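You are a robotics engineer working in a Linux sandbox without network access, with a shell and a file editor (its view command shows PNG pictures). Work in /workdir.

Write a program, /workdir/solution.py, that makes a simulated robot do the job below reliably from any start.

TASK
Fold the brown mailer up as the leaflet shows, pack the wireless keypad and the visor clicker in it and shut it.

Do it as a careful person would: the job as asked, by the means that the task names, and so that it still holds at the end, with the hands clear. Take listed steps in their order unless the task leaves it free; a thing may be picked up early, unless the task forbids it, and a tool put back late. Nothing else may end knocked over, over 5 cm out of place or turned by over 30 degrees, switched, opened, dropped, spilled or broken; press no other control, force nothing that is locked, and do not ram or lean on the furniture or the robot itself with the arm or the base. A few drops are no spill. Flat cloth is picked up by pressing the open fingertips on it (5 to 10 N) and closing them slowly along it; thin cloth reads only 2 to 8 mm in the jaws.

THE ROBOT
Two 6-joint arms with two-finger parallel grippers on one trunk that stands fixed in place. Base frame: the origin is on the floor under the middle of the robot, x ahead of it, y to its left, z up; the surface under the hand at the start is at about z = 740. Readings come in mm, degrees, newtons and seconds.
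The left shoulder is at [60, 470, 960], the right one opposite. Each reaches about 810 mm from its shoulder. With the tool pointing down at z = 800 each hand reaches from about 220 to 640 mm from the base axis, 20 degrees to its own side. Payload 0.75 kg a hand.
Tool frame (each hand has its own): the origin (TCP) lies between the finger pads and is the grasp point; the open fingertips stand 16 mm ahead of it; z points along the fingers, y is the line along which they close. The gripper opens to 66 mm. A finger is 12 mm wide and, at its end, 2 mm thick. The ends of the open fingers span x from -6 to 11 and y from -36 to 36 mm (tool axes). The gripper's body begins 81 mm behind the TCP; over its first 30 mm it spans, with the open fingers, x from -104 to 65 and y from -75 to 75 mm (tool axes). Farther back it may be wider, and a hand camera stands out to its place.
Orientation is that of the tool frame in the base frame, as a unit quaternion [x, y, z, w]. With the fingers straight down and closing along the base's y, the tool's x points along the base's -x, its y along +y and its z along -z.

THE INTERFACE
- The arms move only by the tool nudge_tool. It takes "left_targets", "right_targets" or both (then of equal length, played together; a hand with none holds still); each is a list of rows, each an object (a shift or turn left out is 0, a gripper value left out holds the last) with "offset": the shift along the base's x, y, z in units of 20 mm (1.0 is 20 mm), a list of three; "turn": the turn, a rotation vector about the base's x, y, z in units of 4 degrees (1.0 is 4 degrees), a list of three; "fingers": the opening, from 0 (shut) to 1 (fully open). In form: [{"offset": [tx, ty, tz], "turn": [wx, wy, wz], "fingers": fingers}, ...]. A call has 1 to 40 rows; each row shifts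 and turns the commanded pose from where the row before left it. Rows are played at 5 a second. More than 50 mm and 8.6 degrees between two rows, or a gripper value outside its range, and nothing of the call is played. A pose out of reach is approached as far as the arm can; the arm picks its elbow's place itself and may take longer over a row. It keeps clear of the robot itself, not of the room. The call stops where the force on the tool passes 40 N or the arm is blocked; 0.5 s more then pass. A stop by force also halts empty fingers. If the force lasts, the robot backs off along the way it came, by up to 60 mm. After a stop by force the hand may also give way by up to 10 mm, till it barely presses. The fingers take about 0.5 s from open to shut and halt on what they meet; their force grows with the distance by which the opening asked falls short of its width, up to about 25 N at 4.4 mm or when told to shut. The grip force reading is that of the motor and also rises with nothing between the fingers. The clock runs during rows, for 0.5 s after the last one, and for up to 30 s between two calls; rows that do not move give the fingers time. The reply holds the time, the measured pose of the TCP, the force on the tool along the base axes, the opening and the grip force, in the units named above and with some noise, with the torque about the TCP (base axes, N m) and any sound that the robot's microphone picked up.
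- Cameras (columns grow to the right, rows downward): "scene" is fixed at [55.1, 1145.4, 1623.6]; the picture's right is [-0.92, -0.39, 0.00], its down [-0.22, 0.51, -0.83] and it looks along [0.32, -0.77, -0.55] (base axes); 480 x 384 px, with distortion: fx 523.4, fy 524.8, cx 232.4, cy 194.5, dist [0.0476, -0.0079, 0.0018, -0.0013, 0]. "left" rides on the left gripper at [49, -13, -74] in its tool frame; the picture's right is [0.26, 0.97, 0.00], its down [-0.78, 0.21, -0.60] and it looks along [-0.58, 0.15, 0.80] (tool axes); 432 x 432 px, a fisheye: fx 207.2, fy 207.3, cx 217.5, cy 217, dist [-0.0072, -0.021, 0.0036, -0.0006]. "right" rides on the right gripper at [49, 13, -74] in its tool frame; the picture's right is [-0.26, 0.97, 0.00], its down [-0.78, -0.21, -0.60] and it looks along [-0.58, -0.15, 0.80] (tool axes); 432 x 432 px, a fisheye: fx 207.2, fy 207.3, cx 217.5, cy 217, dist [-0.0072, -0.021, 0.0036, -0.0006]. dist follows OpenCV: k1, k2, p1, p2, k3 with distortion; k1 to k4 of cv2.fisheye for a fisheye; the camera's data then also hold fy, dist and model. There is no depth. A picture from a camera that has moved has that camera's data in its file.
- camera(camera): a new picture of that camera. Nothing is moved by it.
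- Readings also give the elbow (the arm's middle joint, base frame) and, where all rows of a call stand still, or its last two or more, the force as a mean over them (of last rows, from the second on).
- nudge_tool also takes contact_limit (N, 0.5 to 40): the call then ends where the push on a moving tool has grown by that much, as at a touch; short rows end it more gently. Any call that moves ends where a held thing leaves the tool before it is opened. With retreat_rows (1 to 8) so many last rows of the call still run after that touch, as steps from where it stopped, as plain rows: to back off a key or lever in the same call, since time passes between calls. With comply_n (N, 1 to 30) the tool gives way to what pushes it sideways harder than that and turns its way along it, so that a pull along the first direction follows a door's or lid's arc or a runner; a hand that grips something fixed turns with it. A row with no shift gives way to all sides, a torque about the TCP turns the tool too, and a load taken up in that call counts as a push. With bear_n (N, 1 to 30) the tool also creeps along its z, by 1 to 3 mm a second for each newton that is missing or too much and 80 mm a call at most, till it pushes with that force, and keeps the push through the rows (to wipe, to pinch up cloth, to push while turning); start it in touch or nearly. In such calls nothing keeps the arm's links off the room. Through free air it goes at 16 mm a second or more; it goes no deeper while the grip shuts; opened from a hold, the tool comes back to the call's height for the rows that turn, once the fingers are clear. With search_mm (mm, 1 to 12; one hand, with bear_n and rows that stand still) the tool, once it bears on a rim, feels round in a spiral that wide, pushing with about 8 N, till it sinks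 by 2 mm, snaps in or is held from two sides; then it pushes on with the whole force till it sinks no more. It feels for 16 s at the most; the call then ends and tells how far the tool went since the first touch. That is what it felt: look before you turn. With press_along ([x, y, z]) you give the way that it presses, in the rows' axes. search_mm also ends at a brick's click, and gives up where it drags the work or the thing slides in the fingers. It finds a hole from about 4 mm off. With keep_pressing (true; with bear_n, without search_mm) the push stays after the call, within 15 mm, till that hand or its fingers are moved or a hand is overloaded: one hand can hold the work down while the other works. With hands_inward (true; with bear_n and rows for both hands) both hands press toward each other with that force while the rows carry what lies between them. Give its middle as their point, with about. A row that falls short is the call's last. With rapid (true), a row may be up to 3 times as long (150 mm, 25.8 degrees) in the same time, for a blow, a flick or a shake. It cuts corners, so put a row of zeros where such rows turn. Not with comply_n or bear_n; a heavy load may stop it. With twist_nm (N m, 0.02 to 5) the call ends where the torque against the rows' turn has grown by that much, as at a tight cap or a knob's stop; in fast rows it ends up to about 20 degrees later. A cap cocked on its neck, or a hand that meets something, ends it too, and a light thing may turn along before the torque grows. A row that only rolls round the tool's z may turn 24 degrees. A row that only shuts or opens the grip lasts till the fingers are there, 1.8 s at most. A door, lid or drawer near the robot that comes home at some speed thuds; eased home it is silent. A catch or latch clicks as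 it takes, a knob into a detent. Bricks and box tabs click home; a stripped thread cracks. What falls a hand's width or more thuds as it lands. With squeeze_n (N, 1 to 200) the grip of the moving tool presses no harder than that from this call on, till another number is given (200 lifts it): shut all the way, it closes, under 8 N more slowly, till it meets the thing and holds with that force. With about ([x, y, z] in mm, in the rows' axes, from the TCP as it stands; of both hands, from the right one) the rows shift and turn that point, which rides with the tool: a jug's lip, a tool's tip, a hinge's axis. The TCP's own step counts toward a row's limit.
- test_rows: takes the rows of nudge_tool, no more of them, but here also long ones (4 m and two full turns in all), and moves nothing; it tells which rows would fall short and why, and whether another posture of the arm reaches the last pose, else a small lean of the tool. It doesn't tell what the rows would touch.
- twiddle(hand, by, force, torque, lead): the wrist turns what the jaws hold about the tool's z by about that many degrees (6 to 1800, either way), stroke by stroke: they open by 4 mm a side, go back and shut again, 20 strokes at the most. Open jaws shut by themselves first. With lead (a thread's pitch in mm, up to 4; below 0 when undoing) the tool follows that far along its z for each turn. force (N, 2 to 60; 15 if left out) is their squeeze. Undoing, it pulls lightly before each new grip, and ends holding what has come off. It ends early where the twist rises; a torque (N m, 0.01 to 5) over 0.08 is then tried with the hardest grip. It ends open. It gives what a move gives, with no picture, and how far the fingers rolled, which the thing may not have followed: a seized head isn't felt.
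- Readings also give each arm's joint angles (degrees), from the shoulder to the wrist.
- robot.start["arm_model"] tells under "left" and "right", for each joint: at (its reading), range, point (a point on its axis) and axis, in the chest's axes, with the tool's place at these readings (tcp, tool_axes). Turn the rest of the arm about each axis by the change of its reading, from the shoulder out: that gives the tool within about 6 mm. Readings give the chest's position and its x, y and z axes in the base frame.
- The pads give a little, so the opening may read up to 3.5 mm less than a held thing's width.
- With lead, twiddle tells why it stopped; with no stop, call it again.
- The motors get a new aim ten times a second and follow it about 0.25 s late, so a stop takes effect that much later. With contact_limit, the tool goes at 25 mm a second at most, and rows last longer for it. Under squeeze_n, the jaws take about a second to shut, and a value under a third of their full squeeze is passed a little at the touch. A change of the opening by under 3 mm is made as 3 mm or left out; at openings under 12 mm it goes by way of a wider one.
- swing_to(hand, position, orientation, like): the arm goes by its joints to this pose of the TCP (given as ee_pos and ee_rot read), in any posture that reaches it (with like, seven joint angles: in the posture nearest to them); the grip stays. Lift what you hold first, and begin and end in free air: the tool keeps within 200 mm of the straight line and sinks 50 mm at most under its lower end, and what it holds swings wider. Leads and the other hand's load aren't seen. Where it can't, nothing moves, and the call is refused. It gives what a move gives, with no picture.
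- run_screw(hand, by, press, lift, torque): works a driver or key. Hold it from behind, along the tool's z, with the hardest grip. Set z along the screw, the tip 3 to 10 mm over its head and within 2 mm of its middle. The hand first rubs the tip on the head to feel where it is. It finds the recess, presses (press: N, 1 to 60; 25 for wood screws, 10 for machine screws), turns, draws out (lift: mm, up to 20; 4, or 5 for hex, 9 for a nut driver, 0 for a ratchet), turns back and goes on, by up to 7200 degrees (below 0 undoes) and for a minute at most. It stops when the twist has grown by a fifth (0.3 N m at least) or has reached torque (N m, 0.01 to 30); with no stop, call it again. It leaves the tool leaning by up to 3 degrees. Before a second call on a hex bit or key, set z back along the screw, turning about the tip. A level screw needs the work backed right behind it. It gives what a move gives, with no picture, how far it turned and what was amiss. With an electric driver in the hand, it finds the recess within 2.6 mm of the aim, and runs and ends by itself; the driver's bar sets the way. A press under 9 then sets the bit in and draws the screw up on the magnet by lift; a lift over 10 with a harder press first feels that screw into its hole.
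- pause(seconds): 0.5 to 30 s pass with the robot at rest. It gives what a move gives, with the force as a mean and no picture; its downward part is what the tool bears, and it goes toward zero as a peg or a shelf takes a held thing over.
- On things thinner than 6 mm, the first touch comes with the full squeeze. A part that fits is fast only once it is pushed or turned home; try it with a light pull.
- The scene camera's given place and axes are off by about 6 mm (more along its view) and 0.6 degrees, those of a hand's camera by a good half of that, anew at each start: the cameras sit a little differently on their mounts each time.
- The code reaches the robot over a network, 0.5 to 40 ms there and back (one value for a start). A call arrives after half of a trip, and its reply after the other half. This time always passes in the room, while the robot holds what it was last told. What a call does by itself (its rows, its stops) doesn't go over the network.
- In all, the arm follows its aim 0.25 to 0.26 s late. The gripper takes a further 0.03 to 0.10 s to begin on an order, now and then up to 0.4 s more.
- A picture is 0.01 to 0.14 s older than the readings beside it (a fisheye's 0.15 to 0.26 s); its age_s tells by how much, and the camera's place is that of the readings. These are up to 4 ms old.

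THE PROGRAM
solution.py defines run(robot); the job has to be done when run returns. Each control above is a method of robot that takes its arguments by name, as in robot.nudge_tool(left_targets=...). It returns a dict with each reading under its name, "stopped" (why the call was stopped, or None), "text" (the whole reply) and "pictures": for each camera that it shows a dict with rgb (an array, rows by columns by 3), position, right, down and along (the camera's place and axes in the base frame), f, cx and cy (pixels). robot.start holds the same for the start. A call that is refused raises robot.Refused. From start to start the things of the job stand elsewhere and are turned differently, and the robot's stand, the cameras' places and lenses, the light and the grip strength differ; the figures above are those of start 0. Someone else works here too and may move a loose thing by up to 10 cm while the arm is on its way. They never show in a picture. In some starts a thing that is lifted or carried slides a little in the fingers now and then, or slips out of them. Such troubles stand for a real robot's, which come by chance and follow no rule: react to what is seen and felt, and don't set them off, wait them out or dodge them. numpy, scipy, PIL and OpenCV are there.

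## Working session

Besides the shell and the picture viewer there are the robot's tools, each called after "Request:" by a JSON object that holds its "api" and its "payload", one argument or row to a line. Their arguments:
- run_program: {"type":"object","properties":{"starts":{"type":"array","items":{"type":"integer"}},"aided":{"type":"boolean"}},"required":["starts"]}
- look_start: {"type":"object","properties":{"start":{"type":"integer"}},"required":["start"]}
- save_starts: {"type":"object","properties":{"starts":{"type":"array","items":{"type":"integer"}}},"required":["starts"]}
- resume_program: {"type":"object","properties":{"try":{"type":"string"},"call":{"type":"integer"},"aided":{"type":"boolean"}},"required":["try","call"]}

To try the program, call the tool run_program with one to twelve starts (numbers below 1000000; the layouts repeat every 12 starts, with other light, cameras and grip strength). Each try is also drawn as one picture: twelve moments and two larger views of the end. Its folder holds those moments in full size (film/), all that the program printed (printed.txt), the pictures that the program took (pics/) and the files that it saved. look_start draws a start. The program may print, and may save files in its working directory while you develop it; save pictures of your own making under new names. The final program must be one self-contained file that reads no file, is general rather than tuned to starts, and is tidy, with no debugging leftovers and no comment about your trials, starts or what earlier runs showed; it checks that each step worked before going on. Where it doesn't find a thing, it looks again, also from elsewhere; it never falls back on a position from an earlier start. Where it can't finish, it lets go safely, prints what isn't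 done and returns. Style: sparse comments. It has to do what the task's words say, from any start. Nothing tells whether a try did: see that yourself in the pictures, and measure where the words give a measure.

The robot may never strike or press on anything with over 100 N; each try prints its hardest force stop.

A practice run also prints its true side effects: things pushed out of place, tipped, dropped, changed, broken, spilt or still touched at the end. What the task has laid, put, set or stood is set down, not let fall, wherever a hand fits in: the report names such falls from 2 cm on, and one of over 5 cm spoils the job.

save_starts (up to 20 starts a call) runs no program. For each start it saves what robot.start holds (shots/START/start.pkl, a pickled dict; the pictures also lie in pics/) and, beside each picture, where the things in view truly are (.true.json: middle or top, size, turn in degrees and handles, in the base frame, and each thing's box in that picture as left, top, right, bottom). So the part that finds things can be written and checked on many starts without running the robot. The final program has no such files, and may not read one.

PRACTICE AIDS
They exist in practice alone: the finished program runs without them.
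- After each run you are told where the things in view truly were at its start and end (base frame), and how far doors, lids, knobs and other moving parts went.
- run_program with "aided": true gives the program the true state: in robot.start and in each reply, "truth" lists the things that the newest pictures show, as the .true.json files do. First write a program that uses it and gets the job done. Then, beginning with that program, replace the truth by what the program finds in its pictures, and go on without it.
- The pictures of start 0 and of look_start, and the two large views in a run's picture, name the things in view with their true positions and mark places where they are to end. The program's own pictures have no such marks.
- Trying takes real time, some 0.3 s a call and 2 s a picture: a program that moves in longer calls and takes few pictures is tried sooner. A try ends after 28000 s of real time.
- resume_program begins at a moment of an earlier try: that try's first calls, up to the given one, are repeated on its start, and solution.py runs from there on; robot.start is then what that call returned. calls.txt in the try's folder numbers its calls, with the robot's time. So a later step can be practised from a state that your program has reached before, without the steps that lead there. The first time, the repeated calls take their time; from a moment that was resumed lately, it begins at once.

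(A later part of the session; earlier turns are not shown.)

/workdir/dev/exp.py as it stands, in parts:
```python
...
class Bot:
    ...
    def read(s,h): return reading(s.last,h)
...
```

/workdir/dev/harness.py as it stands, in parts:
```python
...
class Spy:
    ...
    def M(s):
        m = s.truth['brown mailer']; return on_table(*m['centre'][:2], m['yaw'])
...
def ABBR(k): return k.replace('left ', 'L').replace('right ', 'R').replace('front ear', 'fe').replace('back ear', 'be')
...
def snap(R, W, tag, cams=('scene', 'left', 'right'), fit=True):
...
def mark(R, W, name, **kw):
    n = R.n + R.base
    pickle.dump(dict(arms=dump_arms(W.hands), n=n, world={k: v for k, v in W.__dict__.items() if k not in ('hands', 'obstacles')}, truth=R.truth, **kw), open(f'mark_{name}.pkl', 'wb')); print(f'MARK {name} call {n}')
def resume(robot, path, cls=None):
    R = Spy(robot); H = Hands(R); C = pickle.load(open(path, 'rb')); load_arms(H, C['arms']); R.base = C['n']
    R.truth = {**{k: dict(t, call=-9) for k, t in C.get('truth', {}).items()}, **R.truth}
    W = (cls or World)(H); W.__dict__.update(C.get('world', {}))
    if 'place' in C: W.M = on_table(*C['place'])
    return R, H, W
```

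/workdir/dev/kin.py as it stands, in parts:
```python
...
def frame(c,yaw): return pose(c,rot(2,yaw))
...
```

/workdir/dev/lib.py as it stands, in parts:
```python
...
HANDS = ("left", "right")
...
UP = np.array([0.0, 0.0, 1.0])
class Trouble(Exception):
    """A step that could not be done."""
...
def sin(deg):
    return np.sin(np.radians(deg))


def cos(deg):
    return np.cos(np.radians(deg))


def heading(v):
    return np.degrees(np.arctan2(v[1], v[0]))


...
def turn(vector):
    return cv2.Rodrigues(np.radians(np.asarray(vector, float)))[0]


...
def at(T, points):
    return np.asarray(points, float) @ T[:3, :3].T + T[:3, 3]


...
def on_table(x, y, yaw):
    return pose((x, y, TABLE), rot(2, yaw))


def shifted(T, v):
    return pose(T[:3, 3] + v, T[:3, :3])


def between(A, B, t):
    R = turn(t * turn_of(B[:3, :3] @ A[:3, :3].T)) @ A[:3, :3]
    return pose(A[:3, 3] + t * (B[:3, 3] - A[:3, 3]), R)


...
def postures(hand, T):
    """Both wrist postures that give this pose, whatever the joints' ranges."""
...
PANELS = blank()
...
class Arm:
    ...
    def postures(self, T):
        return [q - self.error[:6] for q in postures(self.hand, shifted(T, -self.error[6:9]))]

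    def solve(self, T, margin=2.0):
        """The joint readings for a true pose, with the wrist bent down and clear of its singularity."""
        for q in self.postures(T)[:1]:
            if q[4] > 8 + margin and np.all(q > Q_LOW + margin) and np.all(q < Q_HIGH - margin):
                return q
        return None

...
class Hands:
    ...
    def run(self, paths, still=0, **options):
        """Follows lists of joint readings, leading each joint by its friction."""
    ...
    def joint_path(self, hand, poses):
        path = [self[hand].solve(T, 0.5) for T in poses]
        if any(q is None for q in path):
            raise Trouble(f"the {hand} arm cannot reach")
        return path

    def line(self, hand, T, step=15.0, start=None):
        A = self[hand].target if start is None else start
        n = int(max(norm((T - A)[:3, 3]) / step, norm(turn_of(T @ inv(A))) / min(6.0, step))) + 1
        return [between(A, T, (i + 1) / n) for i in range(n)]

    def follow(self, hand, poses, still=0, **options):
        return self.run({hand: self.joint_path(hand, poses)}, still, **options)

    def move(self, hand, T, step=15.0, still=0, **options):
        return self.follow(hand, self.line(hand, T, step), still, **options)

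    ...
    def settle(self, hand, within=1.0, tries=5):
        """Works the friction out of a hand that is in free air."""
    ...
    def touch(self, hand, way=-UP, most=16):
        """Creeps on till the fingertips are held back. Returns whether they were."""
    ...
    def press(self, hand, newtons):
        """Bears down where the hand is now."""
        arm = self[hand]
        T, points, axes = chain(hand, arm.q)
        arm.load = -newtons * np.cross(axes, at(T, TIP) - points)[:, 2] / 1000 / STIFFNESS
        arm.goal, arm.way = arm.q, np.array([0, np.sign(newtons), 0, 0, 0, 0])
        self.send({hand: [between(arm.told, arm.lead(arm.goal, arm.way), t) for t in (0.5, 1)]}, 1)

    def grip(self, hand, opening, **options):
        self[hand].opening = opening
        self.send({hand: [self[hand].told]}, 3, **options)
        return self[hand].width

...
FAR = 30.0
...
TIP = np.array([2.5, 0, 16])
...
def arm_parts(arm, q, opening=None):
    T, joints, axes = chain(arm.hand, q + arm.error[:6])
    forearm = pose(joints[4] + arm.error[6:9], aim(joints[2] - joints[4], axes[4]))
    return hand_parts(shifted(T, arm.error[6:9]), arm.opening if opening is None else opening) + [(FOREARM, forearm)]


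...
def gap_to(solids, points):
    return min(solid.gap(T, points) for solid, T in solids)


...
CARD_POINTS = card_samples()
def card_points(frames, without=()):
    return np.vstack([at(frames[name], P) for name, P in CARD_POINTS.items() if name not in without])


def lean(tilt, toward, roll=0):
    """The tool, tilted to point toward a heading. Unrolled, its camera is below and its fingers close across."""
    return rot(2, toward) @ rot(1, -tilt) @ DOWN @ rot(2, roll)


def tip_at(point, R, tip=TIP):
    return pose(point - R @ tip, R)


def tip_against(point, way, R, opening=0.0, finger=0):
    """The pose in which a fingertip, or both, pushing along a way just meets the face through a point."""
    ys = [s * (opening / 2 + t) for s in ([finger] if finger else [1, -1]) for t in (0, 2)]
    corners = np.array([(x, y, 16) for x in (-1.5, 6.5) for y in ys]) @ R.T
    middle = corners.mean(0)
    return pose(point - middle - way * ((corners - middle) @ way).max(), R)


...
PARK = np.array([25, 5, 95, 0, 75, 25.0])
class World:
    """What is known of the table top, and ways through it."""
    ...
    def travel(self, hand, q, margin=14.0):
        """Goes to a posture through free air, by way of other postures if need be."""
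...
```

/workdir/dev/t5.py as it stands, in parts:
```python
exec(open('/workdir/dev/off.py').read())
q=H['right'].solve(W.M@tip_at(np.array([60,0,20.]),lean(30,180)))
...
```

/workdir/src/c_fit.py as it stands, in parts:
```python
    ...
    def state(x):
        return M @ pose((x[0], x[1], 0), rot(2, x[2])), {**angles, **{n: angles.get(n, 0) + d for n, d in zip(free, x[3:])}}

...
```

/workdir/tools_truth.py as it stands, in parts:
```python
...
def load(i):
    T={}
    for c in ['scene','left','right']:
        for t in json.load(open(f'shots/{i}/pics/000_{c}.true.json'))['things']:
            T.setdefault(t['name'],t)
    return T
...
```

```bash
cd /workdir && cat src/f_shape.py src/g_world.py dev/harness.py dev/off.py dev/mk.py dev/sheet.py dev/e1.py dev/e4.py
```

```text
# ------------------------------------------------------- the hand's shape

class Solid:
    """A convex body, from slices (z, x from, x to, y from, y to)."""

    def __init__(self, *slices, step=15.0):
        rings = np.array([[(a, c, z), (b, c, z), (b, d, z), (a, d, z)] for z, a, b, c, d in slices], float)
        corners = rings.reshape(-1, 3)
        self.low, self.high = corners.min(0), corners.max(0)
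        self.planes = np.unique(ConvexHull(corners).equations.round(3), axis=0)
        edges = [*zip(corners, np.roll(rings, 1, 1).reshape(-1, 3)), *zip(corners[:-4], corners[4:])]
        self.points = np.unique(np.vstack([np.linspace(a, b, int(norm(b - a) / step) + 2) for a, b in edges]), axis=0)

    def gap(self, T, points):
        """The least distance to the points, up to FAR."""
        P = (points - T[:3, 3]) @ T[:3, :3]
        P = P[((P > self.low - FAR) & (P < self.high + FAR)).all(1)]
        return (P @ self.planes[:, :3].T + self.planes[:, 3]).max(1, initial=-np.inf).min(initial=FAR)


FAR = 30.0
FINGER = Solid((16, -1.5, 6.5, 0, 2), (0, -6, 11, 0, 8.5), (-25, -15.5, 21, 0, 18), (-52, -26, 31.5, 1, 26),
               (-73, -17, 25, 3, 25), step=8.0)
BODY = [Solid((-72, -14, 25, -76, 76), (-101, -14, 25, -76, 76)),
        Solid((-72, 25, 62, -24, 24), (-83, 25, 67, -24, 24), (-93, 25, 60, -24, 24)),
        Solid((-80, -37, 20, -20, 20), (-135, -37, 20, -22, 22), (-230, -30, 30, -32, 32)),
        Solid((-98, -112, -106, -23, 23), (-120, -123, -37, -23, 23), (-143, -78, -37, -23, 23))]
FOREARM = Solid((0, -32, 32, -35, 35), (330, -32, 32, -35, 35), step=25.0)
TIP = np.array([2.5, 0, 16])


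def hand_parts(T, opening):
    """The hand's solids with their poses; the two fingers come first."""
    return [(FINGER, T @ pose((0, s * opening / 2, 0), np.diag([1.0, s, 1]))) for s in (1, -1)] + [(b, T) for b in BODY]


def arm_parts(arm, q, opening=None):
    T, joints, axes = chain(arm.hand, q + arm.error[:6])
    forearm = pose(joints[4] + arm.error[6:9], aim(joints[2] - joints[4], axes[4]))
    return hand_parts(shifted(T, arm.error[6:9]), arm.opening if opening is None else opening) + [(FOREARM, forearm)]


def surface(solids):
    return np.vstack([at(T, solid.points) for solid, T in solids])


def gap_to(solids, points):
    return min(solid.gap(T, points) for solid, T in solids)


def gap_between(A, B):
    return min(gap_to(A, surface(B)), gap_to(B, surface(A)))


def card_samples(step=8.0):
    rows = {}
    for k, (name, (_, _, _, outline)) in enumerate(PANELS.items()):
        low, high = outline.min(0), outline.max(0)
        grid = np.stack(np.meshgrid(*[np.arange(a + 3, b, step) for a, b in zip(low, high)]), -1).reshape(-1, 2)
        xy = np.vstack([grid[depth_in(outline, grid) > 2], outline, RIM_POINT[RIM_PANEL == k, :2]])
        rows[name] = np.c_[xy, np.full(len(xy), CARD / 2)]
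    return rows


CARD_POINTS = card_samples()


def card_points(frames, without=()):
    return np.vstack([at(frames[name], P) for name, P in CARD_POINTS.items() if name not in without])


def lean(tilt, toward, roll=0):
    """The tool, tilted to point toward a heading. Unrolled, its camera is below and its fingers close across."""
    return rot(2, toward) @ rot(1, -tilt) @ DOWN @ rot(2, roll)


def tip_at(point, R, tip=TIP):
    return pose(point - R @ tip, R)


def tip_against(point, way, R, opening=0.0, finger=0):
    """The pose in which a fingertip, or both, pushing along a way just meets the face through a point."""
    ys = [s * (opening / 2 + t) for s in ([finger] if finger else [1, -1]) for t in (0, 2)]
    corners = np.array([(x, y, 16) for x in (-1.5, 6.5) for y in ys]) @ R.T
    middle = corners.mean(0)
    return pose(point - middle - way * ((corners - middle) @ way).max(), R)


# ---------------------------------------------------- moving in free air

PLATE_X, PLATE_Z = 185.0, 850.0
PARK = np.array([25, 5, 95, 0, 75, 25.0])


class World:
    """What is known of the table top, and ways through it."""

    def __init__(self, hands):
        self.hands = hands
        self.M, self.angles = None, {}
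        self.obstacles = {}

    def frames(self, **more):
        return unfold(self.M, {**self.angles, **more})

    def room(self, hand, other=None):
        """A function that gives the clearance of a posture from the furniture and the other arm."""
        arm, mate = self.hands[hand], self.hands[OTHER[hand]]
        fixed = list(self.obstacles.values()) + (arm_parts(mate, mate.goal) if other is None else other)
        points = surface(fixed)

        def clearance(parts):
            P = surface(parts)
            plate = np.maximum(P[:, 0] - PLATE_X, P[:, 2] - PLATE_Z).min()
            return min(plate, surface(parts[2:])[:, 2].min() - TABLE, gap_to(parts, points), gap_to(fixed, P))

        return clearance

    def travel(self, hand, q, margin=14.0):
        """Goes to a posture through free air, by way of other postures if need be."""
        arm, room, card = self.hands[hand], self.room(hand), card_points(self.frames())

        def clearance(q):
            parts = arm_parts(arm, q)
            return min(room(parts), gap_to(parts, card), surface(parts[:2])[:, 2].min() - TABLE)

        def free(a, b):
            n = int(np.abs((b - a) * (9, 9, 7, 3, 4, 2)).sum() / 14) + 1
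            for t in sorted(np.arange(1, n + 1) / n, key=lambda t: (t * 8) % 1):
                p = a + t * (b - a)
                need = min([margin] + [gap - 2 + 0.2 * np.abs((p - end) * (9, 9, 7, 3, 4, 2)).sum() for end, gap in ends])
                if clearance(p) < need:
                    return False
            return True

        def near(q):
            T = arm.pose_at(q)
            way = rng.uniform(0, 90) * UP - rng.uniform(0, 70) * T[:3, 2] + rng.normal(0, 25, 3) * (tries > 6)
            return arm.solve(shifted(T, way))

        start, rng = arm.goal, np.random.default_rng(0)
        ends = [(end, clearance(end)) for end in (start, q)]
        forth, back, route = [[start]], [[q]], [q] if free(start, q) else None
        for tries in range(120):
            if route:
                break
            mine, theirs = (forth, back) if tries % 2 == 0 else (back, forth)
            branch = mine[rng.integers(len(mine))]
            via = near(branch[-1])
            if via is not None and tries > 12 and rng.random() < 0.4:
                via += rng.random() * (PARK - via) * (1, 1, 1, 1, 1, 0)
            if via is not None and free(branch[-1], via):
                mine.append(branch + [via])
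                link = next((other for other in theirs if free(via, other[-1])), None)
                if link:
                    route = (mine[-1] + link[::-1] if mine is forth else link + mine[-1][::-1])[1:]
        if not route:
            raise Trouble(f"the {hand} hand finds no free way")
        path = [p for a, b in zip([start] + route, route) for p in self.hands.arc(hand, b, a)]
        return self.hands.run({hand: path})
# ---- dev harness
import os, pickle, threading, time, sys
np.set_printoptions(precision=1, suppress=True, linewidth=200)
class Spy:
    """wraps the robot: watchdog, call count, truth, picture log"""
    def __init__(s, robot):
        s.r = robot; s.start = robot.start; s.Refused = robot.Refused; s.n = 0; s.base = 0; s.truth = {}; s.t = time.time(); s.log = []; s.last = robot.start
        s.note(robot.start)
        def dog():
            while True:
                time.sleep(5)
                if time.time() - s.t > 240: print('WATCHDOG', flush=True); os._exit(3)
        threading.Thread(target=dog, daemon=True).start()
    def note(s, r):
        for t in r.get('truth', []) or []: s.truth[t['name'].replace('brown mailer ', '')] = dict(t, call=s.n)
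    def __getattr__(s, name):
        def f(**kw):
            r = getattr(s.r, name)(**kw); s.n += 1; s.t = time.time(); s.note(r)
            if name != 'camera' and name != 'test_rows':
                s.last = r
                odd = [l for l in r['text'].split('\n') if l.split(':')[0].replace(' ', '_') not in KNOWN and 'joints allow' not in l and 'stops so far' not in l]
                if odd: print(f'  [{s.n}] ODD', '; '.join(odd)[:230])
            return r
        return f
    def M(s):
        m = s.truth['brown mailer']; return on_table(*m['centre'][:2], m['yaw'])
    def angles(s):
        return {SHORT(k): t['now'] for k, t in s.truth.items() if 'now' in t}
    def brief(s):
        m = s.truth['brown mailer']
        return f"box {m['centre'][0]:.0f},{m['centre'][1]:.0f},{m['yaw']:.0f} " + (f"TILT {m['tilt']} " if m.get('tilt') else '') + ' '.join(f"{ABBR(SHORT(k))}{'' if s.n - t['call'] < 3 else '?'}={t['now']:.0f}" for k, t in sorted(s.truth.items()) if abs(t.get('now', 0)) > 1.5)
def SHORT(k): return k.replace(' wall top', ' top').replace(' wall', '').replace('lid wing', 'wing').replace(' flap', '')
def ABBR(k): return k.replace('left ', 'L').replace('right ', 'R').replace('front ear', 'fe').replace('back ear', 'be')
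KNOWN = {'time', 'chest_position', 'chest_axes'} | {h + '_' + k for h in HANDS for k in ('ee_pos', 'ee_rot', 'ft_force', 'moment', 'grip_width', 'finger_force', 'joint_angles', 'elbow', 'mean_force')}
def dump_arms(H): return {h: dict(H[h].__dict__) for h in HANDS}
def load_arms(H, d):
    for h in HANDS: H[h].__dict__.update(d[h])

def truth_state(R, fresh=6):
    """pose from all listed panel middles, and the angles"""
    ang = R.angles(); M0 = R.M(); t0 = R.truth['brown mailer']['call']; rows = []
    F = unfold(np.eye(4), ang)
    for k, t in R.truth.items():
        n = SHORT(k)
        if n in PANELS and t['call'] >= t0 - 2 and abs(ang.get(n, 0)) < 3 and n not in ('tuck',) and 'wing' not in n:
            o = PANELS[n][3]; rows.append((at(F[n], [*(o.min(0) + o.max(0)) / 2, 1.5]), t['centre']))
    return M0, ang
def snap(R, W, tag, cams=('scene', 'left', 'right'), fit=True):
    from PIL import Image
    H = W.hands; V = [H.look(c) for c in cams]
    for c, v in zip(cams, V): Image.fromarray(v.rgb).save(f's_{R.n:03d}_{tag}_{c}.png')
    W.angles.update(R.angles()); M = G55 @ R.M(); note = ''
    pickle.dump(dict(views=[(v.camera, v.lens, v.T) for v in V], M=M, angles=dict(W.angles), truth=R.truth, arms=dump_arms(H)), open(f'd_{R.n:03d}_{tag}.pkl', 'wb'))
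    if fit:
        W.M, _, share = fit_mailer([v for v in V if v.camera != 'scene'], M, W.angles, reaches=(6, 3, 2)); D = inv(M) @ W.M
        note = f'| fit {D[:2,3]} {heading(D[:,0]):.1f} {share:.2f}'
    print(f'[{R.n}] {tag}:', R.brief(), note)
G55 = on_table(311.5, 5.5, -84.7) @ inv(on_table(315, 5, -84))
def state(W, h, tip=TIP):
    a = W.hands[h]; Mi = inv(W.M)
    return f"{h[0]} tip {at(Mi @ a.T, tip)} aim {at(Mi @ a.target, tip)} F {Mi[:3,:3] @ a.force} w {a.width}"
def mark(R, W, name, **kw):
    n = R.n + R.base
    pickle.dump(dict(arms=dump_arms(W.hands), n=n, world={k: v for k, v in W.__dict__.items() if k not in ('hands', 'obstacles')}, truth=R.truth, **kw), open(f'mark_{name}.pkl', 'wb')); print(f'MARK {name} call {n}')
def resume(robot, path, cls=None):
    R = Spy(robot); H = Hands(R); C = pickle.load(open(path, 'rb')); load_arms(H, C['arms']); R.base = C['n']
    R.truth = {**{k: dict(t, call=-9) for k, t in C.get('truth', {}).items()}, **R.truth}
    W = (cls or World)(H); W.__dict__.update(C.get('world', {}))
    if 'place' in C: W.M = on_table(*C['place'])
    return R, H, W
import sys;sys.path.insert(0,'/workdir/dev')
exec(open('/workdir/dev/lib.py').read());exec(open('/workdir/dev/harness.py').read())
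class Fake:
    start=pickle.load(open('/workdir/shots/55/start.pkl','rb'));Refused=Exception
H=Hands(Fake);W=World(H);W.M=on_table(370,-25,-90)
for h in HANDS: H[h].goal=PARK.copy()
def judge(h,poses,states,opening,touch=(),verbose=False):
    """min clearances: room, card (all but the fingers vs touched panels), finger vs touched, q5, reach"""
    room=W.room(h);out=[]
    for T,st in zip(poses,states):
        q=H[h].solve(T,3)
        if q is None: return None
        P=arm_parts(H[h],q,opening);F=unfold(W.M,{**W.angles,**st})
        far=gap_to(P,card_points(F,touch))-1.5
        near=[at(F[n],CARD_POINTS[n]) for n in touch]
        body=gap_to(P[2:],np.vstack(near))-1.5 if near else 30
        fing=gap_to(P[:2],np.vstack(near))-1.5 if near else 30
        out.append((room(P),min(far,body),fing,q[4],606-norm(at(T,(0,0,-200))-shoulder(h)),175-abs(q[5]),175-abs(q[3])))
        if verbose: print(st,np.array(out[-1]),q)
    return np.min(out,0)
import sys,glob
s=''.join(open(f).read() for f in sorted(glob.glob('/workdir/src/*.py')))
open('/workdir/dev/lib.py','w').write(s)
if len(sys.argv)>1: s+='\n'+open('/workdir/dev/harness.py').read()+'\n'+open(sys.argv[1]).read()
open('/workdir/solution.py','w').write(s)
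compile(s,'solution.py','exec')
import sys,glob,re
from PIL import Image,ImageDraw
# usage: sheet.py run pattern cols [crop x0 y0 x1 y1] [scale]
run=glob.glob(f'/workdir/runs/{int(sys.argv[1]):03d}_*');run=sorted(run)
if ':' in sys.argv[2]: st,pat=sys.argv[2].split(':');run=[r for r in run if r.endswith('start'+st)]
else: pat=sys.argv[2]
fs=[f for f in sorted(glob.glob(run[0]+'/s_*.png')) if re.search(pat,f.split('/')[-1])]
cols=int(sys.argv[3]);crop=[int(a) for a in sys.argv[4:8]];sc=float(sys.argv[8]) if len(sys.argv)>8 else 1
ims=[]
for f in fs:
    im=Image.open(f)
    if crop and 'scene' in f: im=im.crop(crop)
    if 'scene' in f or not crop: im=im.resize((int(im.width*sc),int(im.height*sc)),Image.BICUBIC)
    ImageDraw.Draw(im).text((3,3),f.split('/')[-1][2:-4],fill=(255,255,0));ims.append(im)
w=max(i.width for i in ims);h=max(i.height for i in ims)
S=Image.new('RGB',(w*min(cols,len(ims)),h*((len(ims)+cols-1)//cols)))
for k,i in enumerate(ims): S.paste(i,(w*(k%cols),h*(k//cols)))
S.save('/workdir/v/s.png');print(len(ims),S.size)
PARK={h:np.array([25,5,95,0,75,25.]) for h in HANDS}
def run(robot):
    R=Spy(robot);H=Hands(R);M=R.M();place=[M[0,3],M[1,3],heading(M[:,0])]
    for h in HANDS: H.swing(h,H[h].angles+[0,-2,0,0,0,0])
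    H.run({h:H.arc(h,PARK[h]) for h in HANDS})
    G=[[place,[]]]
    for h in HANDS:
        for q in viewpoints(H[h],M,9):
            H.run({h:H.arc(h,q)},2);v=H.look(h);n,s=locate_camera(v,unfold(on_table(*G[0][0]),{}));print(h,q,n,round(s,2))
            if n>90 and s>.55: G[0][1].append(v)
        H.run({h:H.arc(h,PARK[h])})
    t=time.time();print(calibrate(H,G),G[0][0],time.time()-t)
    np.set_printoptions(precision=2)
    for h in HANDS: print(H[h].error)
    for v in G[0][1]:
        T=H.camera_pose(v,H[v.camera].error);locate_camera(v,unfold(on_table(*G[0][0]),{}),12);print((v.T-T)[:3,3],turn_of(v.T@inv(T)))
    print('call',R.n);pickle.dump(dict(arms=dump_arms(H),place=G[0][0],n=R.n),open('/workdir/dev/cal55.pkl','wb'))
    V=[]
    # the right gripper seen by the left camera
    for w in (66,0):
        for h in HANDS: H.grip(h,w);V.append(('tips',h,w,H.look(h),H[h].T))
    TL=pose([330,90,880],aim([.1,-.55,-.83],[1,0,0]))
    for k in (1,-1):
        TL=pose([330,90,880],aim([0,-1,-.25],[k,0,0]))
        if H['left'].solve(TL) is not None: break
    H.grip('left',66)
    TL=pose([340,85,850],aim([.25,-.7,-.55],[1,0.3,0]));print(H['left'].solve(TL))
    H.run({'left':H.arc('left',H['left'].solve(TL))},2)
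    for yaw in (0,30,60,90,120,150,180,-30,-60,-90,-120):
        q=H['right'].solve(pose([400,-80,775],rot(2,yaw)@DOWN))
        if q is None: continue
        H.run({'right':H.arc('right',q)},1);e=H.settle('right');print(yaw,e,H['right'].lag.ravel());V.append(('shape',yaw,0,H.look('left'),H['right'].T))
    pickle.dump([(a,b,c,v.lens,v.T,T) for a,b,c,v,T in V],open('V.pkl','wb'))
def hooker(R,H,M,h,crease,way,L,tilt,top,rate=.5,pre=8):
    crease=np.array([*crease,0.]);way=np.array([*way,0.])
    def make(roll):
        tip=np.array([2.5,33,16.]);RR=lean(tilt,heading(-way),roll)
        if (RR@tip)[2]>(RR@TIP)[2]: tip[1]*=-1
        return (lambda a,r,z0=0:place_tool(M,crease+r*cos(a)*way+(z0+r*sin(a))*UP,lean(tilt+rate*min(a,40),heading(-way),roll),tip)),tip
    opts=[make(r) for r in (90,-90)]
    P,tip=opts[pick(H,h,[[P(a,L) for a in np.linspace(0,top,5)] for P,_ in opts])]
    H.run({h:H.arc(h,H[h].solve(P(0,L+2,50)))})
    H.move(h,P(0,L+2,7));H.settle(h);touch(H,h,tip=tip)
    z0=at(inv(M)@H[h].T,tip)[2]
    H.move(h,P(0,L-pre,z0),step=4,still=2);print(state(H,M,h,tip))
    last=[0]
    def go(a,r,n=3):
        H.follow(h,[P(b,r,z0) for b in np.linspace(last[0],a,n+1)[1:]],still=2);last[0]=a
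        p=at(inv(M)@H[h].T,tip)-crease-z0*UP
        H.look(h)
        print(f'{a}: at {heading((p@way,p[2])):.1f} r {np.hypot(p@way,p[2]):.1f} F {inv(M)[:3,:3]@H[h].force}',R.brief()[30:])
    return go
def run(robot):
    R,H,C=resume(robot,'/workdir/runs/010_start55/mark_held.pkl');M=C['M'];G=C['G']
    go=hooker(R,H,M,'right',(85,76),(1,0),52,4,120,rate=.6)
    go(50,42,8);go(50,60,1);go(10,60,3);go(10,44,1)
    t=time.time()
    for hold in (0,3,10,30,60,120,240):
        go(125,40,6)
        for k in range((hold+29)//30): R.pause(seconds=min(hold,30))
        print('held',hold,time.time()-t)
        go(35,42,6)
    snap(R,H,'end')
```

View /workdir/start0/pics/000_scene.png

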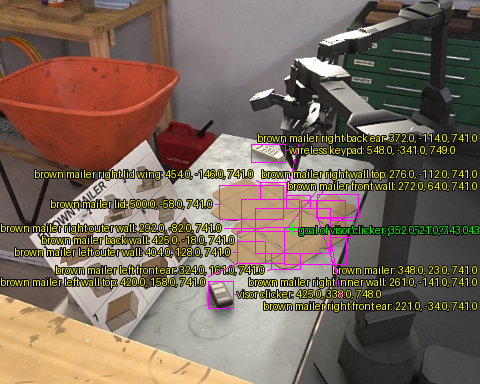

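```bash
cd /workdir && ls runs/ v/ && cat shots/55/pics/*scene.true.json | head -c 3500; cat dev/e3.py
```

```text
runs/:
002_start0
003_start0
005_start19
005_start55
006_start55
007_start55
008_start55
009_start55
010_start55
011_start55
012_start55
013_start55
014_start55
015_start55
016_start55
017_start55
018_start55

v/:
a.png
all_hand.png
all_scene.png
g1.png
g2.png
leaf10.png
s.png
s0.png
{"time_s": 0.0, "things": [{"name": "brown mailer", "centre": [315.0, 5.0, 741.0], "size": [176.0, 113.0, 3.0], "yaw": -84.0, "tilt": 0, "foot_top_z": [740.0, 743.0], "box": [298, 188, 370, 246]}, {"name": "wireless keypad", "centre": [530.0, -281.0, 749.0], "size": [46.0, 114.0, 18.0], "yaw": -144.0, "tilt": 0, "foot_top_z": [740.0, 758.0], "box": [274, 122, 303, 147]}, {"name": "brown mailer inside", "top": [319.0, 5.0, 743.0], "size": [132.0, 86.0], "yaw": -84.0}, {"name": "visor clicker", "centre": [429.0, 254.0, 748.0], "size": [40.0, 72.0, 17.0], "yaw": 108.0, "tilt": 0, "foot_top_z": [740.0, 757.0], "box": [213, 257, 254, 280]}, {"name": "brown mailer right back ear", "centre": [411.0, -96.0, 741.0], "handles": [[409.0, -116.0, 741.0]], "moves": "turns", "axis": [-1.0, -0.1, 0.0], "pivot": [410.0, -71.0, 741.0], "now": 0.0, "shut_open": [90.0, 0.0], "box": [292, 173, 321, 188]}, {"name": "brown mailer right wall top", "centre": [330.0, -148.0, 741.0], "moves": "turns", "axis": [-1.0, -0.1, 0.0], "pivot": [330.0, -144.0, 741.0], "now": 0.0, "shut_open": [90.0, 0.0], "box": [325, 173, 372, 183]}, {"name": "brown mailer right inner wall", "centre": [333.0, -181.0, 741.0], "handles": [[335.0, -203.0, 741.0]], "moves": "turns", "axis": [-1.0, -0.1, 0.0], "pivot": [330.0, -151.0, 741.0], "now": 0.0, "shut_open": [90.0, 0.0], "box": [326, 161, 375, 181]}, {"name": "brown mailer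 right outer wall", "centre": [327.0, -114.0, 741.0], "moves": "turns", "axis": [-1.0, -0.1, 0.0], "pivot": [323.0, -83.0, 741.0], "now": -0.0, "shut_open": [90.0, 0.0], "box": [317, 174, 374, 197]}, {"name": "brown mailer right lid wing", "centre": [497.0, -77.0, 741.0], "handles": [[510.0, -97.0, 741.0]], "moves": "turns", "axis": [-1.0, -0.1, 0.0], "pivot": [492.0, -55.0, 741.0], "now": 0.0, "shut_open": [90.0, 0.0], "box": [247, 167, 289, 185]}, {"name": "brown mailer right front ear", "centre": [240.0, -113.0, 741.0], "handles": [[246.0, -132.0, 741.0]], "moves": "turns", "axis": [-1.0, -0.1, 0.0], "pivot": [236.0, -89.0, 741.0], "now": -0.0, "shut_open": [90.0, 0.0], "box": [371, 186, 397, 204]}, {"name": "brown mailer back wall", "centre": [401.0, 13.0, 741.0], "moves": "turns", "axis": [0.1, -1.0, 0.0], "pivot": [371.0, 10.0, 741.0], "now": -0.0, "shut_open": [90.0, 0.0], "box": [269, 183, 318, 233]}, {"name": "brown mailer lid", "centre": [486.0, 22.0, 741.0], "moves": "turns", "axis": [0.1, -1.0, 0.0], "pivot": [432.0, 16.0, 741.0], "now": -0.0, "shut_open": [90.0, 0.0], "box": [220, 176, 290, 224]}, {"name": "brown mailer front wall", "centre": [228.0, -4.0, 741.0], "moves": "turns", "axis": [-0.1, 1.0, 0.0], "pivot": [258.0, -1.0, 741.0], "now": 0.0, "shut_open": [90.0, 0.0], "box": [356, 198, 398, 253]}, {"name": "brown mailer left outer wall", "centre": [303.0, 123.0, 741.0], "moves": "turns", "axis": [1.0, 0.1, 0.0], "pivot": [306.0, 92.0, 741.0], "now": -0.0, "shut_open": [90.0, 0.0], "box": [289, 233, 356, 267]}, {"name": "brown mailer left front ear", "centre": [219.0, 105.0, 741.0], "handles": [[221.0, 125.0, 741.0]], "moves": "turns", "axis": [1.0, 0.1, 0.0], "pivot": [219.0, 80.0, 741.0], "now": -0.0, "shut_open": [90.0, 0.0], "box": [353, 245, 387,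 268]}, {"name": "brown mailer left wall top", "centre": [300.0, 157.0, 741.0], "moves": "turns", "axis": [1.0, 0.1, 0.0], "pivot": [300.0, 153.0, 741.0], "now": 0.0, "shut_open": [90.0, 0.0], "box": [291, 252, 348, 268]}]}def run(robot):
    R,H,C=resume(robot,'/workdir/dev/cal55.pkl');M=on_table(*C['place'])
    G=M@inv(on_table(315,5,-84))
    RL=lean(35,0)
    H['left'].opening=0
    TL=place_tool(M,(-65,15,60),RL)
    H.run({'left':H.arc('left',H['left'].solve(TL))})
    H.move('left',place_tool(M,(-65,15,12),RL));H.settle('left');print(touch(H,'left'),state(H,M,'left'));log(H)
    push(H,'left',(0,0,-10));print(state(H,M,'left'))
    H.move('left',shifted(H['left'].target,(95,-35,0)),step=5,still=2);print(state(H,M,'left'));log(H)
    push(H,'left',(0,0,-14));print(state(H,M,'left'))
    snap(R,H,'held');M=G@R.M()
    mark(R,H,'held',M=M,G=G)
    RR=lean(8,90,-90);tip=np.array([2.5,33,16.])
    H.run({'right':H.arc('right',H['right'].solve(place_tool(M,(55,-124,60),RR,tip)))})
    H.move('right',place_tool(M,(55,-124,6),RR,tip));H.settle('right');print(touch(H,'right',tip=tip),state(H,M,'right',tip));log(H)
    z0=at(inv(M)@H['right'].T,tip)[2]
    for y in (-124,-121,-118,-116,-114,-112):
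        H.move('right',place_tool(M,(55,y,z0+.3),RR,tip),still=2);print(state(H,M,'right',tip));log(H)
    snap(R,H,'edge',('scene','right','left'))
    def arc(a,r): return place_tool(M,(55,-56.5-r*cos(a)-1*sin(a),z0+1.3+r*sin(a)-1*cos(a)),RR,tip)
    last=0
    for a,r in ((5,56),(10,56),(20,56),(40,54),(60,52),(90,50)):
        H.follow('right',[arc(b,r) for b in np.linspace(last,a,5)[1:]],still=2);last=a;print(state(H,M,'right',tip));log(H)
        snap(R,H,f'a{a}')
    for top in (90,110,130):
        H.follow('right',[arc(b,50) for b in np.linspace(last,top,8)],still=2);print(state(H,M,'right',tip));log(H)
        snap(R,H,f'up{top}')
        H.follow('right',[arc(b,50) for b in np.linspace(top,40,8)],still=2);last=40;print(state(H,M,'right',tip));log(H)
        snap(R,H,f'back{top}')
    R.pause(seconds=30);snap(R,H,'later')
```

```bash
cd /workdir && cat > src/h_touch.py <<'EOF'


# ------------------------------------------------------ touching the card
# Strokes are planned in the mailer's frame.

def finger_tip(R, opening, way):
    """The pad's end of the finger that stands farthest along a way."""
    return TIP + (0, opening / 2 * np.sign(R[:, 1] @ way), 0)


def arc_point(crease, way, angle, r):
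    return np.asarray(crease, float) + r * (cos(angle) * np.asarray(way, float) + sin(angle) * UP)


class Folder(World):
    """Holding, dragging, lifting and pushing card."""

    def rate(self, hand, steps, opening=0.0, touch=(), room=None):
        """The least clearance along steps of (pose, crease angles); the fingers may meet the touched panels."""
        arm, room, worst = self.hands[hand], room or self.room(hand), FAR
        for T, angles in steps:
            q = arm.solve(self.M @ T, 3)
            if q is None:
                return -np.inf
            parts, frames = arm_parts(arm, q, opening), self.frames(**angles)
            worst = min(worst, room(parts), gap_to(parts[:2], card_points(frames, touch)) + 3,
                        gap_to(parts[2:], card_points(frames)) - 3, q[4], 1.5 * (163 - q[2]), 3 * (q[2] - 17))
        return worst

    def choose(self, hand, options, plan, opening=0.0, touch=(), enough=14.0):
        """The first option whose plan leaves enough room, or else the roomiest."""
        room, best, most = self.room(hand), None, -2.0
        for option in options:
            gap = self.rate(hand, plan(option), opening, touch, room)
            if gap > most:
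                best, most = option, gap
            if gap >= enough:
                break
        if best is None:
            raise Trouble(f"the {hand} hand has no room")
        print('choose', hand, best, round(most, 1))  # DEV
        return best

    def reach(self, hand, T, back, opening=0.0):
        """Brings a hand exactly to a pose, from a little way back."""
        H = self.hands
        if H[hand].opening != opening:
            H.grip(hand, opening)
        self.travel(hand, H.joint_path(hand, [self.M @ shifted(T, back)])[0])
        H.move(hand, self.M @ T, 8)
        H.settle(hand)

    def go(self, hand, poses, step=8.0, **options):
        H, path = self.hands, []
        for T in poses:
            path += H.line(hand, self.M @ T, step, path[-1] if path else None)
        return H.follow(hand, path, 1, **options)

    def insist(self, hand, most=12.0):
        """Makes up for the arm's give under load."""
        arm, extra = self.hands[hand], np.zeros(3)
        T = arm.target
        for _ in range(4):
            miss = at(T, TIP) - at(arm.T, TIP)
            if norm(miss) < 1.2:
                break
            extra += 0.8 * miss
            extra *= min(1, most / norm(extra))
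            self.hands.follow(hand, [shifted(T, extra)], 1)

    def hold(self, hand, point, R, newtons=20):
        self.reach(hand, tip_against(point + 5 * UP, -UP, R), 30 * UP)
        if not self.hands.touch(hand):
            raise Trouble(f"the {hand} hand does not feel the card")
        self.hands.press(hand, newtons)

    def let_go(self, hand):
        self.hands.press(hand, 0)
        self.hands.move(hand, shifted(self.hands[hand].target, 25 * UP), 8)

    def park(self, hand):
        self.travel(hand, PARK)

    def drag(self, target, points, leans):
        """Slides the flat blank with a fingertip of each hand."""
        H = self.hands
        for h in HANDS:
            self.hold(h, points[h], leans[h], 10)
        start = {h: H[h].target for h in HANDS}
        grips = {h: at(inv(self.M) @ start[h], TIP) for h in HANDS}
        n = int(max(norm(at(target, p) - at(self.M, p)) for p in grips.values()) / 6) + 2
        H.run({h: H.joint_path(h, [tip_at(at(between(self.M, target, (i + 1) / n), grips[h]), start[h][:3, :3])
                                   for i in range(n)]) for h in HANDS}, 2)
        self.M = target
        for h in HANDS:
            H.press(h, 0)
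        H.run({h: H.joint_path(h, H.line(h, shifted(H[h].target, 25 * UP), 8)) for h in HANDS})

    def hook(self, hand, crease, way, length, top, stance, preload):
        """Lifts a flap off the table by the friction of a finger's pad on its edge, and gets that finger under it."""
        H, way = self.hands, np.asarray(way, float)
        self.reach(hand, hook_pose(crease, way, stance, 0, length + 3, 6), 35 * UP, 66.0)
        if not H.touch(hand):
            raise Trouble(f"the {hand} hand does not feel the table")
        T = inv(self.M) @ H[hand].T
        z = at(T, finger_tip(T[:3, :3], 66, way))[2]
        self.go(hand, [hook_pose(crease, way, stance, 0, length - preload, z)], 4)
        self.go(hand, [hook_pose(crease, way, stance, a, length - preload, z) for a in np.linspace(0, top, 9)[1:]])
        self.go(hand, [hook_pose(crease, way, stance, top, length + 9, z)])


def hook_pose(crease, way, stance, angle, r, z=0.0, pitch=None):
    """The open hand with its outer fingertip on an arc round a crease. A stance is a lean along the crease and a roll."""
    sideways, roll = stance
    pitch = 4 + 0.6 * min(angle, 40) if pitch is None else pitch
    R = turn(np.cross(UP, way) * pitch) @ turn(np.multiply(way, sideways)) @ lean(0, heading(np.negative(way)), roll)
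    return tip_at(arc_point(crease, way, angle, r) + z * UP, R, finger_tip(R, 66, way))
EOF
python3 - <<'EOF'
import re
s=open('/workdir/dev/off.py').read()
s=s.replace('W=World(H)','W=Folder(H)')
s=s[:s.index('def judge')]+'''def put(h,T,opening=0):
    H[h].goal=H[h].solve(W.M@T,3);H[h].opening=opening;assert H[h].goal is not None
def detail(h,steps,opening=0,touch=()):
    room=W.room(h)
    for T,st in steps:
        q=H[h].solve(W.M@T,3)
        if q is None: print(st,'unreachable',H[h].postures(W.M@T)[:1]);continue
        P=arm_parts(H[h],q,opening);F=W.frames(**st)
        g={n:(gap_to(P[:2],at(F[n],CARD_POINTS[n])),gap_to(P[2:],at(F[n],CARD_POINTS[n]))) for n in PANELS}
        print({ABBR(k):round(v) for k,v in st.items()},'room %.0f'%room(P),'q',q.round(),' '.join(f'{ABBR(n)}:{a:.0f}/{b:.0f}' for n,(a,b) in g.items() if min(a,b)<14))
def rank(h,options,plan,opening=0,touch=(),n=8):
    room=W.room(h);r=sorted([(W.rate(h,plan(o),opening,touch,room),i,o) for i,o in enumerate(options)],key=lambda t:(-t[0],t[1]))
    print(h,' '.join(f'{o}:{g:.0f}' for g,i,o in r[:n]));return r[0][2]
from itertools import product
'''
open('/workdir/dev/off.py','w').write(s)
EOF
python3 dev/mk.py && cat > dev/t6.py <<'EOF'
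exec(open('/workdir/dev/off.py').read())
for w in ((0,-1,0),(1,0,0)):
    T=hook_pose((0,0,0),w,(0,90),40,50);print(T[:3,2],at(T,(2.5,33,16)),at(T,(2.5,-33,16)))
    T=hook_pose((0,0,0),w,(20,90),0,50);print(T[:3,2])
o=rank('left',list(product((25,35,45),(0,20,-20),(0,90,180,-90))),lambda o:[(tip_against(np.array([-60,20,3.]),-UP,lean(*o)),{'front':a}) for a in (0,90,145)],0,('floor',))
put('left',tip_against(np.array([-60,20,3.]),-UP,lean(35,0,0)))
def plan(o):
    x,*st=o
    return [(hook_pose((x,-56.5,0),(0,-1,0),st,a,r),{'front':b}) for a,r,b in ((0,64,0),(45,70,20),(8,70,20),(60,45,60),(100,45,100),(145,45,145))]
o=rank('right',list(product((20,40,55),(0,10,-10,20,-20),(90,-90))),plan,66,('front',),14)
detail('right',plan(o),66)
EOF
timeout 100 python3 dev/t6.py
```

```text
[ 0.   0.5 -0.9] [ 0.  20.  63.1] [  0.  -38.3  32.1]
[ 0.3  0.1 -0.9]
[-0.5  0.  -0.9] [-20.    0.   63.1] [38.3  0.  32.1]
[-0.1  0.3 -0.9]
left (35, -20, 180):18 (35, -20, 0):18 (35, -20, 90):17 (35, -20, -90):17 (25, -20, 0):17 (25, -20, 180):17 (25, -20, -90):15 (45, -20, 0):14
right (55, 0, -90):-0 (40, 0, -90):-0 (20, 0, -90):-0 (55, -20, -90):-1 (40, -20, -90):-1 (20, -20, -90):-1 (55, 10, -90):-1 (40, 10, -90):-1 (20, 10, -90):-1 (55, 20, -90):-1 (40, -20, 90):-1 (55, -10, -90):-1 (40, -10, -90):-1 (20, -10, -90):-1
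{'front': 0} room 13 q [ 62.  37.  97.  -5.  45. -24.] floor:3/30 front:3/30
{'front': 20} room -0 q [ 71.  28. 105. -39.  45.   9.] 
{'front': 20} room 1 q [ 65.  34. 100. -12.  43. -17.] front:14/30
{'front': 60} room 13 q [ 68.  30. 102. -39.  43.   6.] front:0/30
{'front': 100} room 30 q [ 64.  31.  99. -38.  43.   1.] front:1/30
{'front': 145} room 18 q [ 61.  36.  96. -39.  41.  -1.] front:0/30
```

```bash
cd /workdir && cat > dev/e5.py <<'EOF'
def run(robot):
    R,H,W=resume(robot,'/workdir/dev/cal55.pkl',Folder)
    W.drag(on_table(378,-25,-90),{'left':np.array([-125,0,3.]),'right':np.array([125,0,3.])},{'left':lean(20,20),'right':lean(15,160)})
    snap(R,W,'dragged');print(W.M[:2,3],heading(W.M[:,0]))
    W.hold('left',np.array([-60,20,3.]),lean(35,-10));print(state(W,'left'))
    snap(R,W,'held');mark(R,W,'held')
    c,w,st=(45,-56.5,0),(0,-1,0),(0,-90)
    W.hook('right',c,w,61,45,st,14);snap(R,W,'hooked')
    W.go('right',[hook_pose(c,w,st,a,r,pitch=20) for a,r in ((25,70),(8,68),(12,55))]+[hook_pose(c,w,st,a,45,pitch=20) for a in range(20,141,10)])
    print(state(W,'right',(2.5,-33,16)));W.insist('right');print(state(W,'right',(2.5,-33,16)));R.pause(seconds=8);snap(R,W,'over')
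    W.go('right',[hook_pose(c,w,st,a,45,pitch=20) for a in range(130,59,-10)]+[hook_pose(c,w,st,75,85,pitch=15)]);snap(R,W,'front')
    mark(R,W,'front')
EOF
python3 dev/mk.py dev/e5.py
```

```text
(no output)
```

Request:
{"api": "resume_program", "payload": {
  "try": "007_start55",
  "call": 43,
  "aided": true
}}

```text
start 55: the program ran to its end; ended at 191 s after 71 calls; force stops 0; side effects: wj mailer is still touched; picture: runs/019_start55/film.png
truly, at the start (base frame, mm): brown mailer middle [315.0, 5.0, 741.0], turned -84.0 degrees; wireless keypad middle [530.0, -281.0, 749.0], turned -144.0 degrees; brown mailer inside top [319.0, 5.0, 743.0], turned -84.0 degrees; visor clicker middle [429.0, 254.0, 748.0], turned 108.0 degrees; brown mailer right back ear middle [411.0, -96.0, 741.0], turned to 0.0 degrees (shut 90.0, open 0.0); brown mailer right wall top middle [330.0, -148.0, 741.0], turned to 0.0 degrees (shut 90.0, open 0.0); brown mailer right inner wall middle [333.0, -181.0, 741.0], turned to 0.0 degrees (shut 90.0, open 0.0); brown mailer right outer wall middle [327.0, -114.0, 741.0], turned to -0.0 degrees (shut 90.0, open 0.0); brown mailer right lid wing middle [497.0, -77.0, 741.0], turned to 0.0 degrees (shut 90.0, open 0.0); brown mailer right front ear middle [240.0, -113.0, 741.0], turned to -0.0 degrees (shut 90.0, open 0.0); brown mailer back wall middle [401.0, 13.0, 741.0], turned to -0.0 degrees (shut 90.0, open 0.0); brown mailer lid middle [486.0, 22.0, 741.0], turned to -0.0 degrees (shut 90.0, open 0.0); brown mailer front wall middle [228.0, -4.0, 741.0], turned to 0.0 degrees (shut 90.0, open 0.0); brown mailer left outer wall middle [303.0, 123.0, 741.0], turned to -0.0 degrees (shut 90.0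, open 0.0); brown mailer left front ear middle [219.0, 105.0, 741.0], turned to -0.0 degrees (shut 90.0, open 0.0); brown mailer left wall top middle [300.0, 157.0, 741.0], turned to 0.0 degrees (shut 90.0, open 0.0)
truly, at the end (base frame, mm): brown mailer middle [382.0, -27.0, 741.0], turned -85.0 degrees; wireless keypad middle [530.0, -281.0, 749.0], turned -144.0 degrees; brown mailer inside top [386.0, -26.0, 743.0], turned -85.0 degrees; visor clicker middle [429.0, 254.0, 748.0], turned 108.0 degrees; brown mailer left outer wall middle [372.0, 92.0, 742.0], turned to 0.1 degrees (shut 90.0, open 0.0); brown mailer left back ear middle [458.0, 90.0, 742.0], turned to 0.1 degrees (shut 90.0, open 0.0); brown mailer left wall top middle [369.0, 126.0, 742.0], turned to 0.7 degrees (shut 90.0, open 0.0); brown mailer back wall middle [469.0, -19.0, 742.0], turned to 0.1 degrees (shut 90.0, open 0.0); brown mailer left front ear middle [288.0, 76.0, 742.0], turned to 0.1 degrees (shut 90.0, open 0.0); brown mailer left inner wall middle [367.0, 159.0, 742.0], turned to -0.0 degrees (shut 90.0, open 0.0); brown mailer front wall middle [296.0, -34.0, 742.0], turned to 0.0 degrees (shut 90.0, open 0.0); brown mailer right front ear middle [306.0, -143.0, 742.0], turned to 0.0 degrees (shut 90.0, open 0.0); brown mailer right outer wall middle [392.0, -145.0, 742.0], turned to 0.1 degrees (shut 90.0, open 0.0); brown mailer left lid wing middle [546.0, 87.0, 742.0], turned to 0.0 degrees (shut 90.0, open 0.0); brown mailer right wall top middle [395.0, -179.0, 742.0], turned to 0.5 degrees (shut 90.0, open 0.0); brown mailer lid middle [554.0, -12.0, 742.0], turned to -0.0 degrees (shut 90.0, open 0.0)
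truly, parts that move: brown mailer right back ear turns from 90 (shut) to 0 (open) degrees: 0 at the start, 0 to 0.1 on the way, 0 at the end; brown mailer right wall top turns from 90 (shut) to 0 (open) degrees: 0 at the start, 0 to 0.6 on the way, 0.5 at the end; brown mailer right inner wall turns from 90 (shut) to 0 (open) degrees: 0 at the start, 0 to 0 on the way, -0 at the end; brown mailer right outer wall turns from 90 (shut) to 0 (open) degrees: -0 at the start, -0.1 to 0.1 on the way, 0.1 at the end; brown mailer right lid wing turns from 90 (shut) to 0 (open) degrees: 0 at the start, 0 to 0 on the way, 0 at the end; brown mailer right front ear turns from 90 (shut) to 0 (open) degrees: -0 at the start, -0 to -0 on the way, 0 at the end; brown mailer back wall turns from 90 (shut) to 0 (open) degrees: -0 at the start, -0 to 0.1 on the way, 0.1 at the end; brown mailer lid turns from 90 (shut) to 0 (open) degrees: -0 at the start, -0 to -0 on the way, -0 at the end
[31] dragged: box 375,-26,-89  | fit [-2.7  0.8] 0.3 0.56
[371.9 -23.6] -89.35688197899795
l tip [-60.7  21.5   6.9] aim [-61.   21.2   7.4] F [ 2.1  3.1 22.8] w 0.0
[46] held: box 376,-27,-89  | fit [-2.3  1.2] 0.4 0.60
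MARK held call 89
[62] hooked: box 382,-27,-85  | fit [-1.8  0.4] 0.1 0.86
  [63] ODD right hand out of reach, approached as far as the arm can: row 7 (row 7: the arm would meet the robot's body; short by 7.0 mm and 0.0 degrees)
r tip [ 45.3 -58.4  40.8] aim [ 45.3 -58.4  40.8] F [-0.9  1.5  3.8] w 66.1
r tip [ 45.3 -58.4  40.8] aim [ 45.3 -58.4  40.8] F [-0.9  1.5  3.8] w 66.1
[67] over: box 382,-27,-85  | fit [-2.6  0.6] 0.1 0.83
[71] front: box 382,-27,-85  | fit [-2.1  1.3] -0.2 0.81
MARK front call 114
```

```bash
cd /workdir && python3 dev/sheet.py 19 '(held|hooked)' 3 220 100 440 300 1.96 && cat runs/019_start55/calls.txt | sed -n 90,107p | cut -c1-200
```

```text
6 (1296, 864)
90 159.0 s nudge_tool
91 161.4 s nudge_tool
92 162.9 s nudge_tool
93 163.8 s nudge_tool
94 164.8 s nudge_tool
95 165.5 s nudge_tool
96 166.2 s nudge_tool
97 166.9 s nudge_tool
98 167.7 s nudge_tool
99 168.4 s nudge_tool
100 170.1 s nudge_tool
101 172.4 s nudge_tool
102 173.8 s nudge_tool
103 173.8 s camera
104 173.8 s camera
105 173.8 s camera
106 176.2 s nudge_tool
107 184.7 s pause
```

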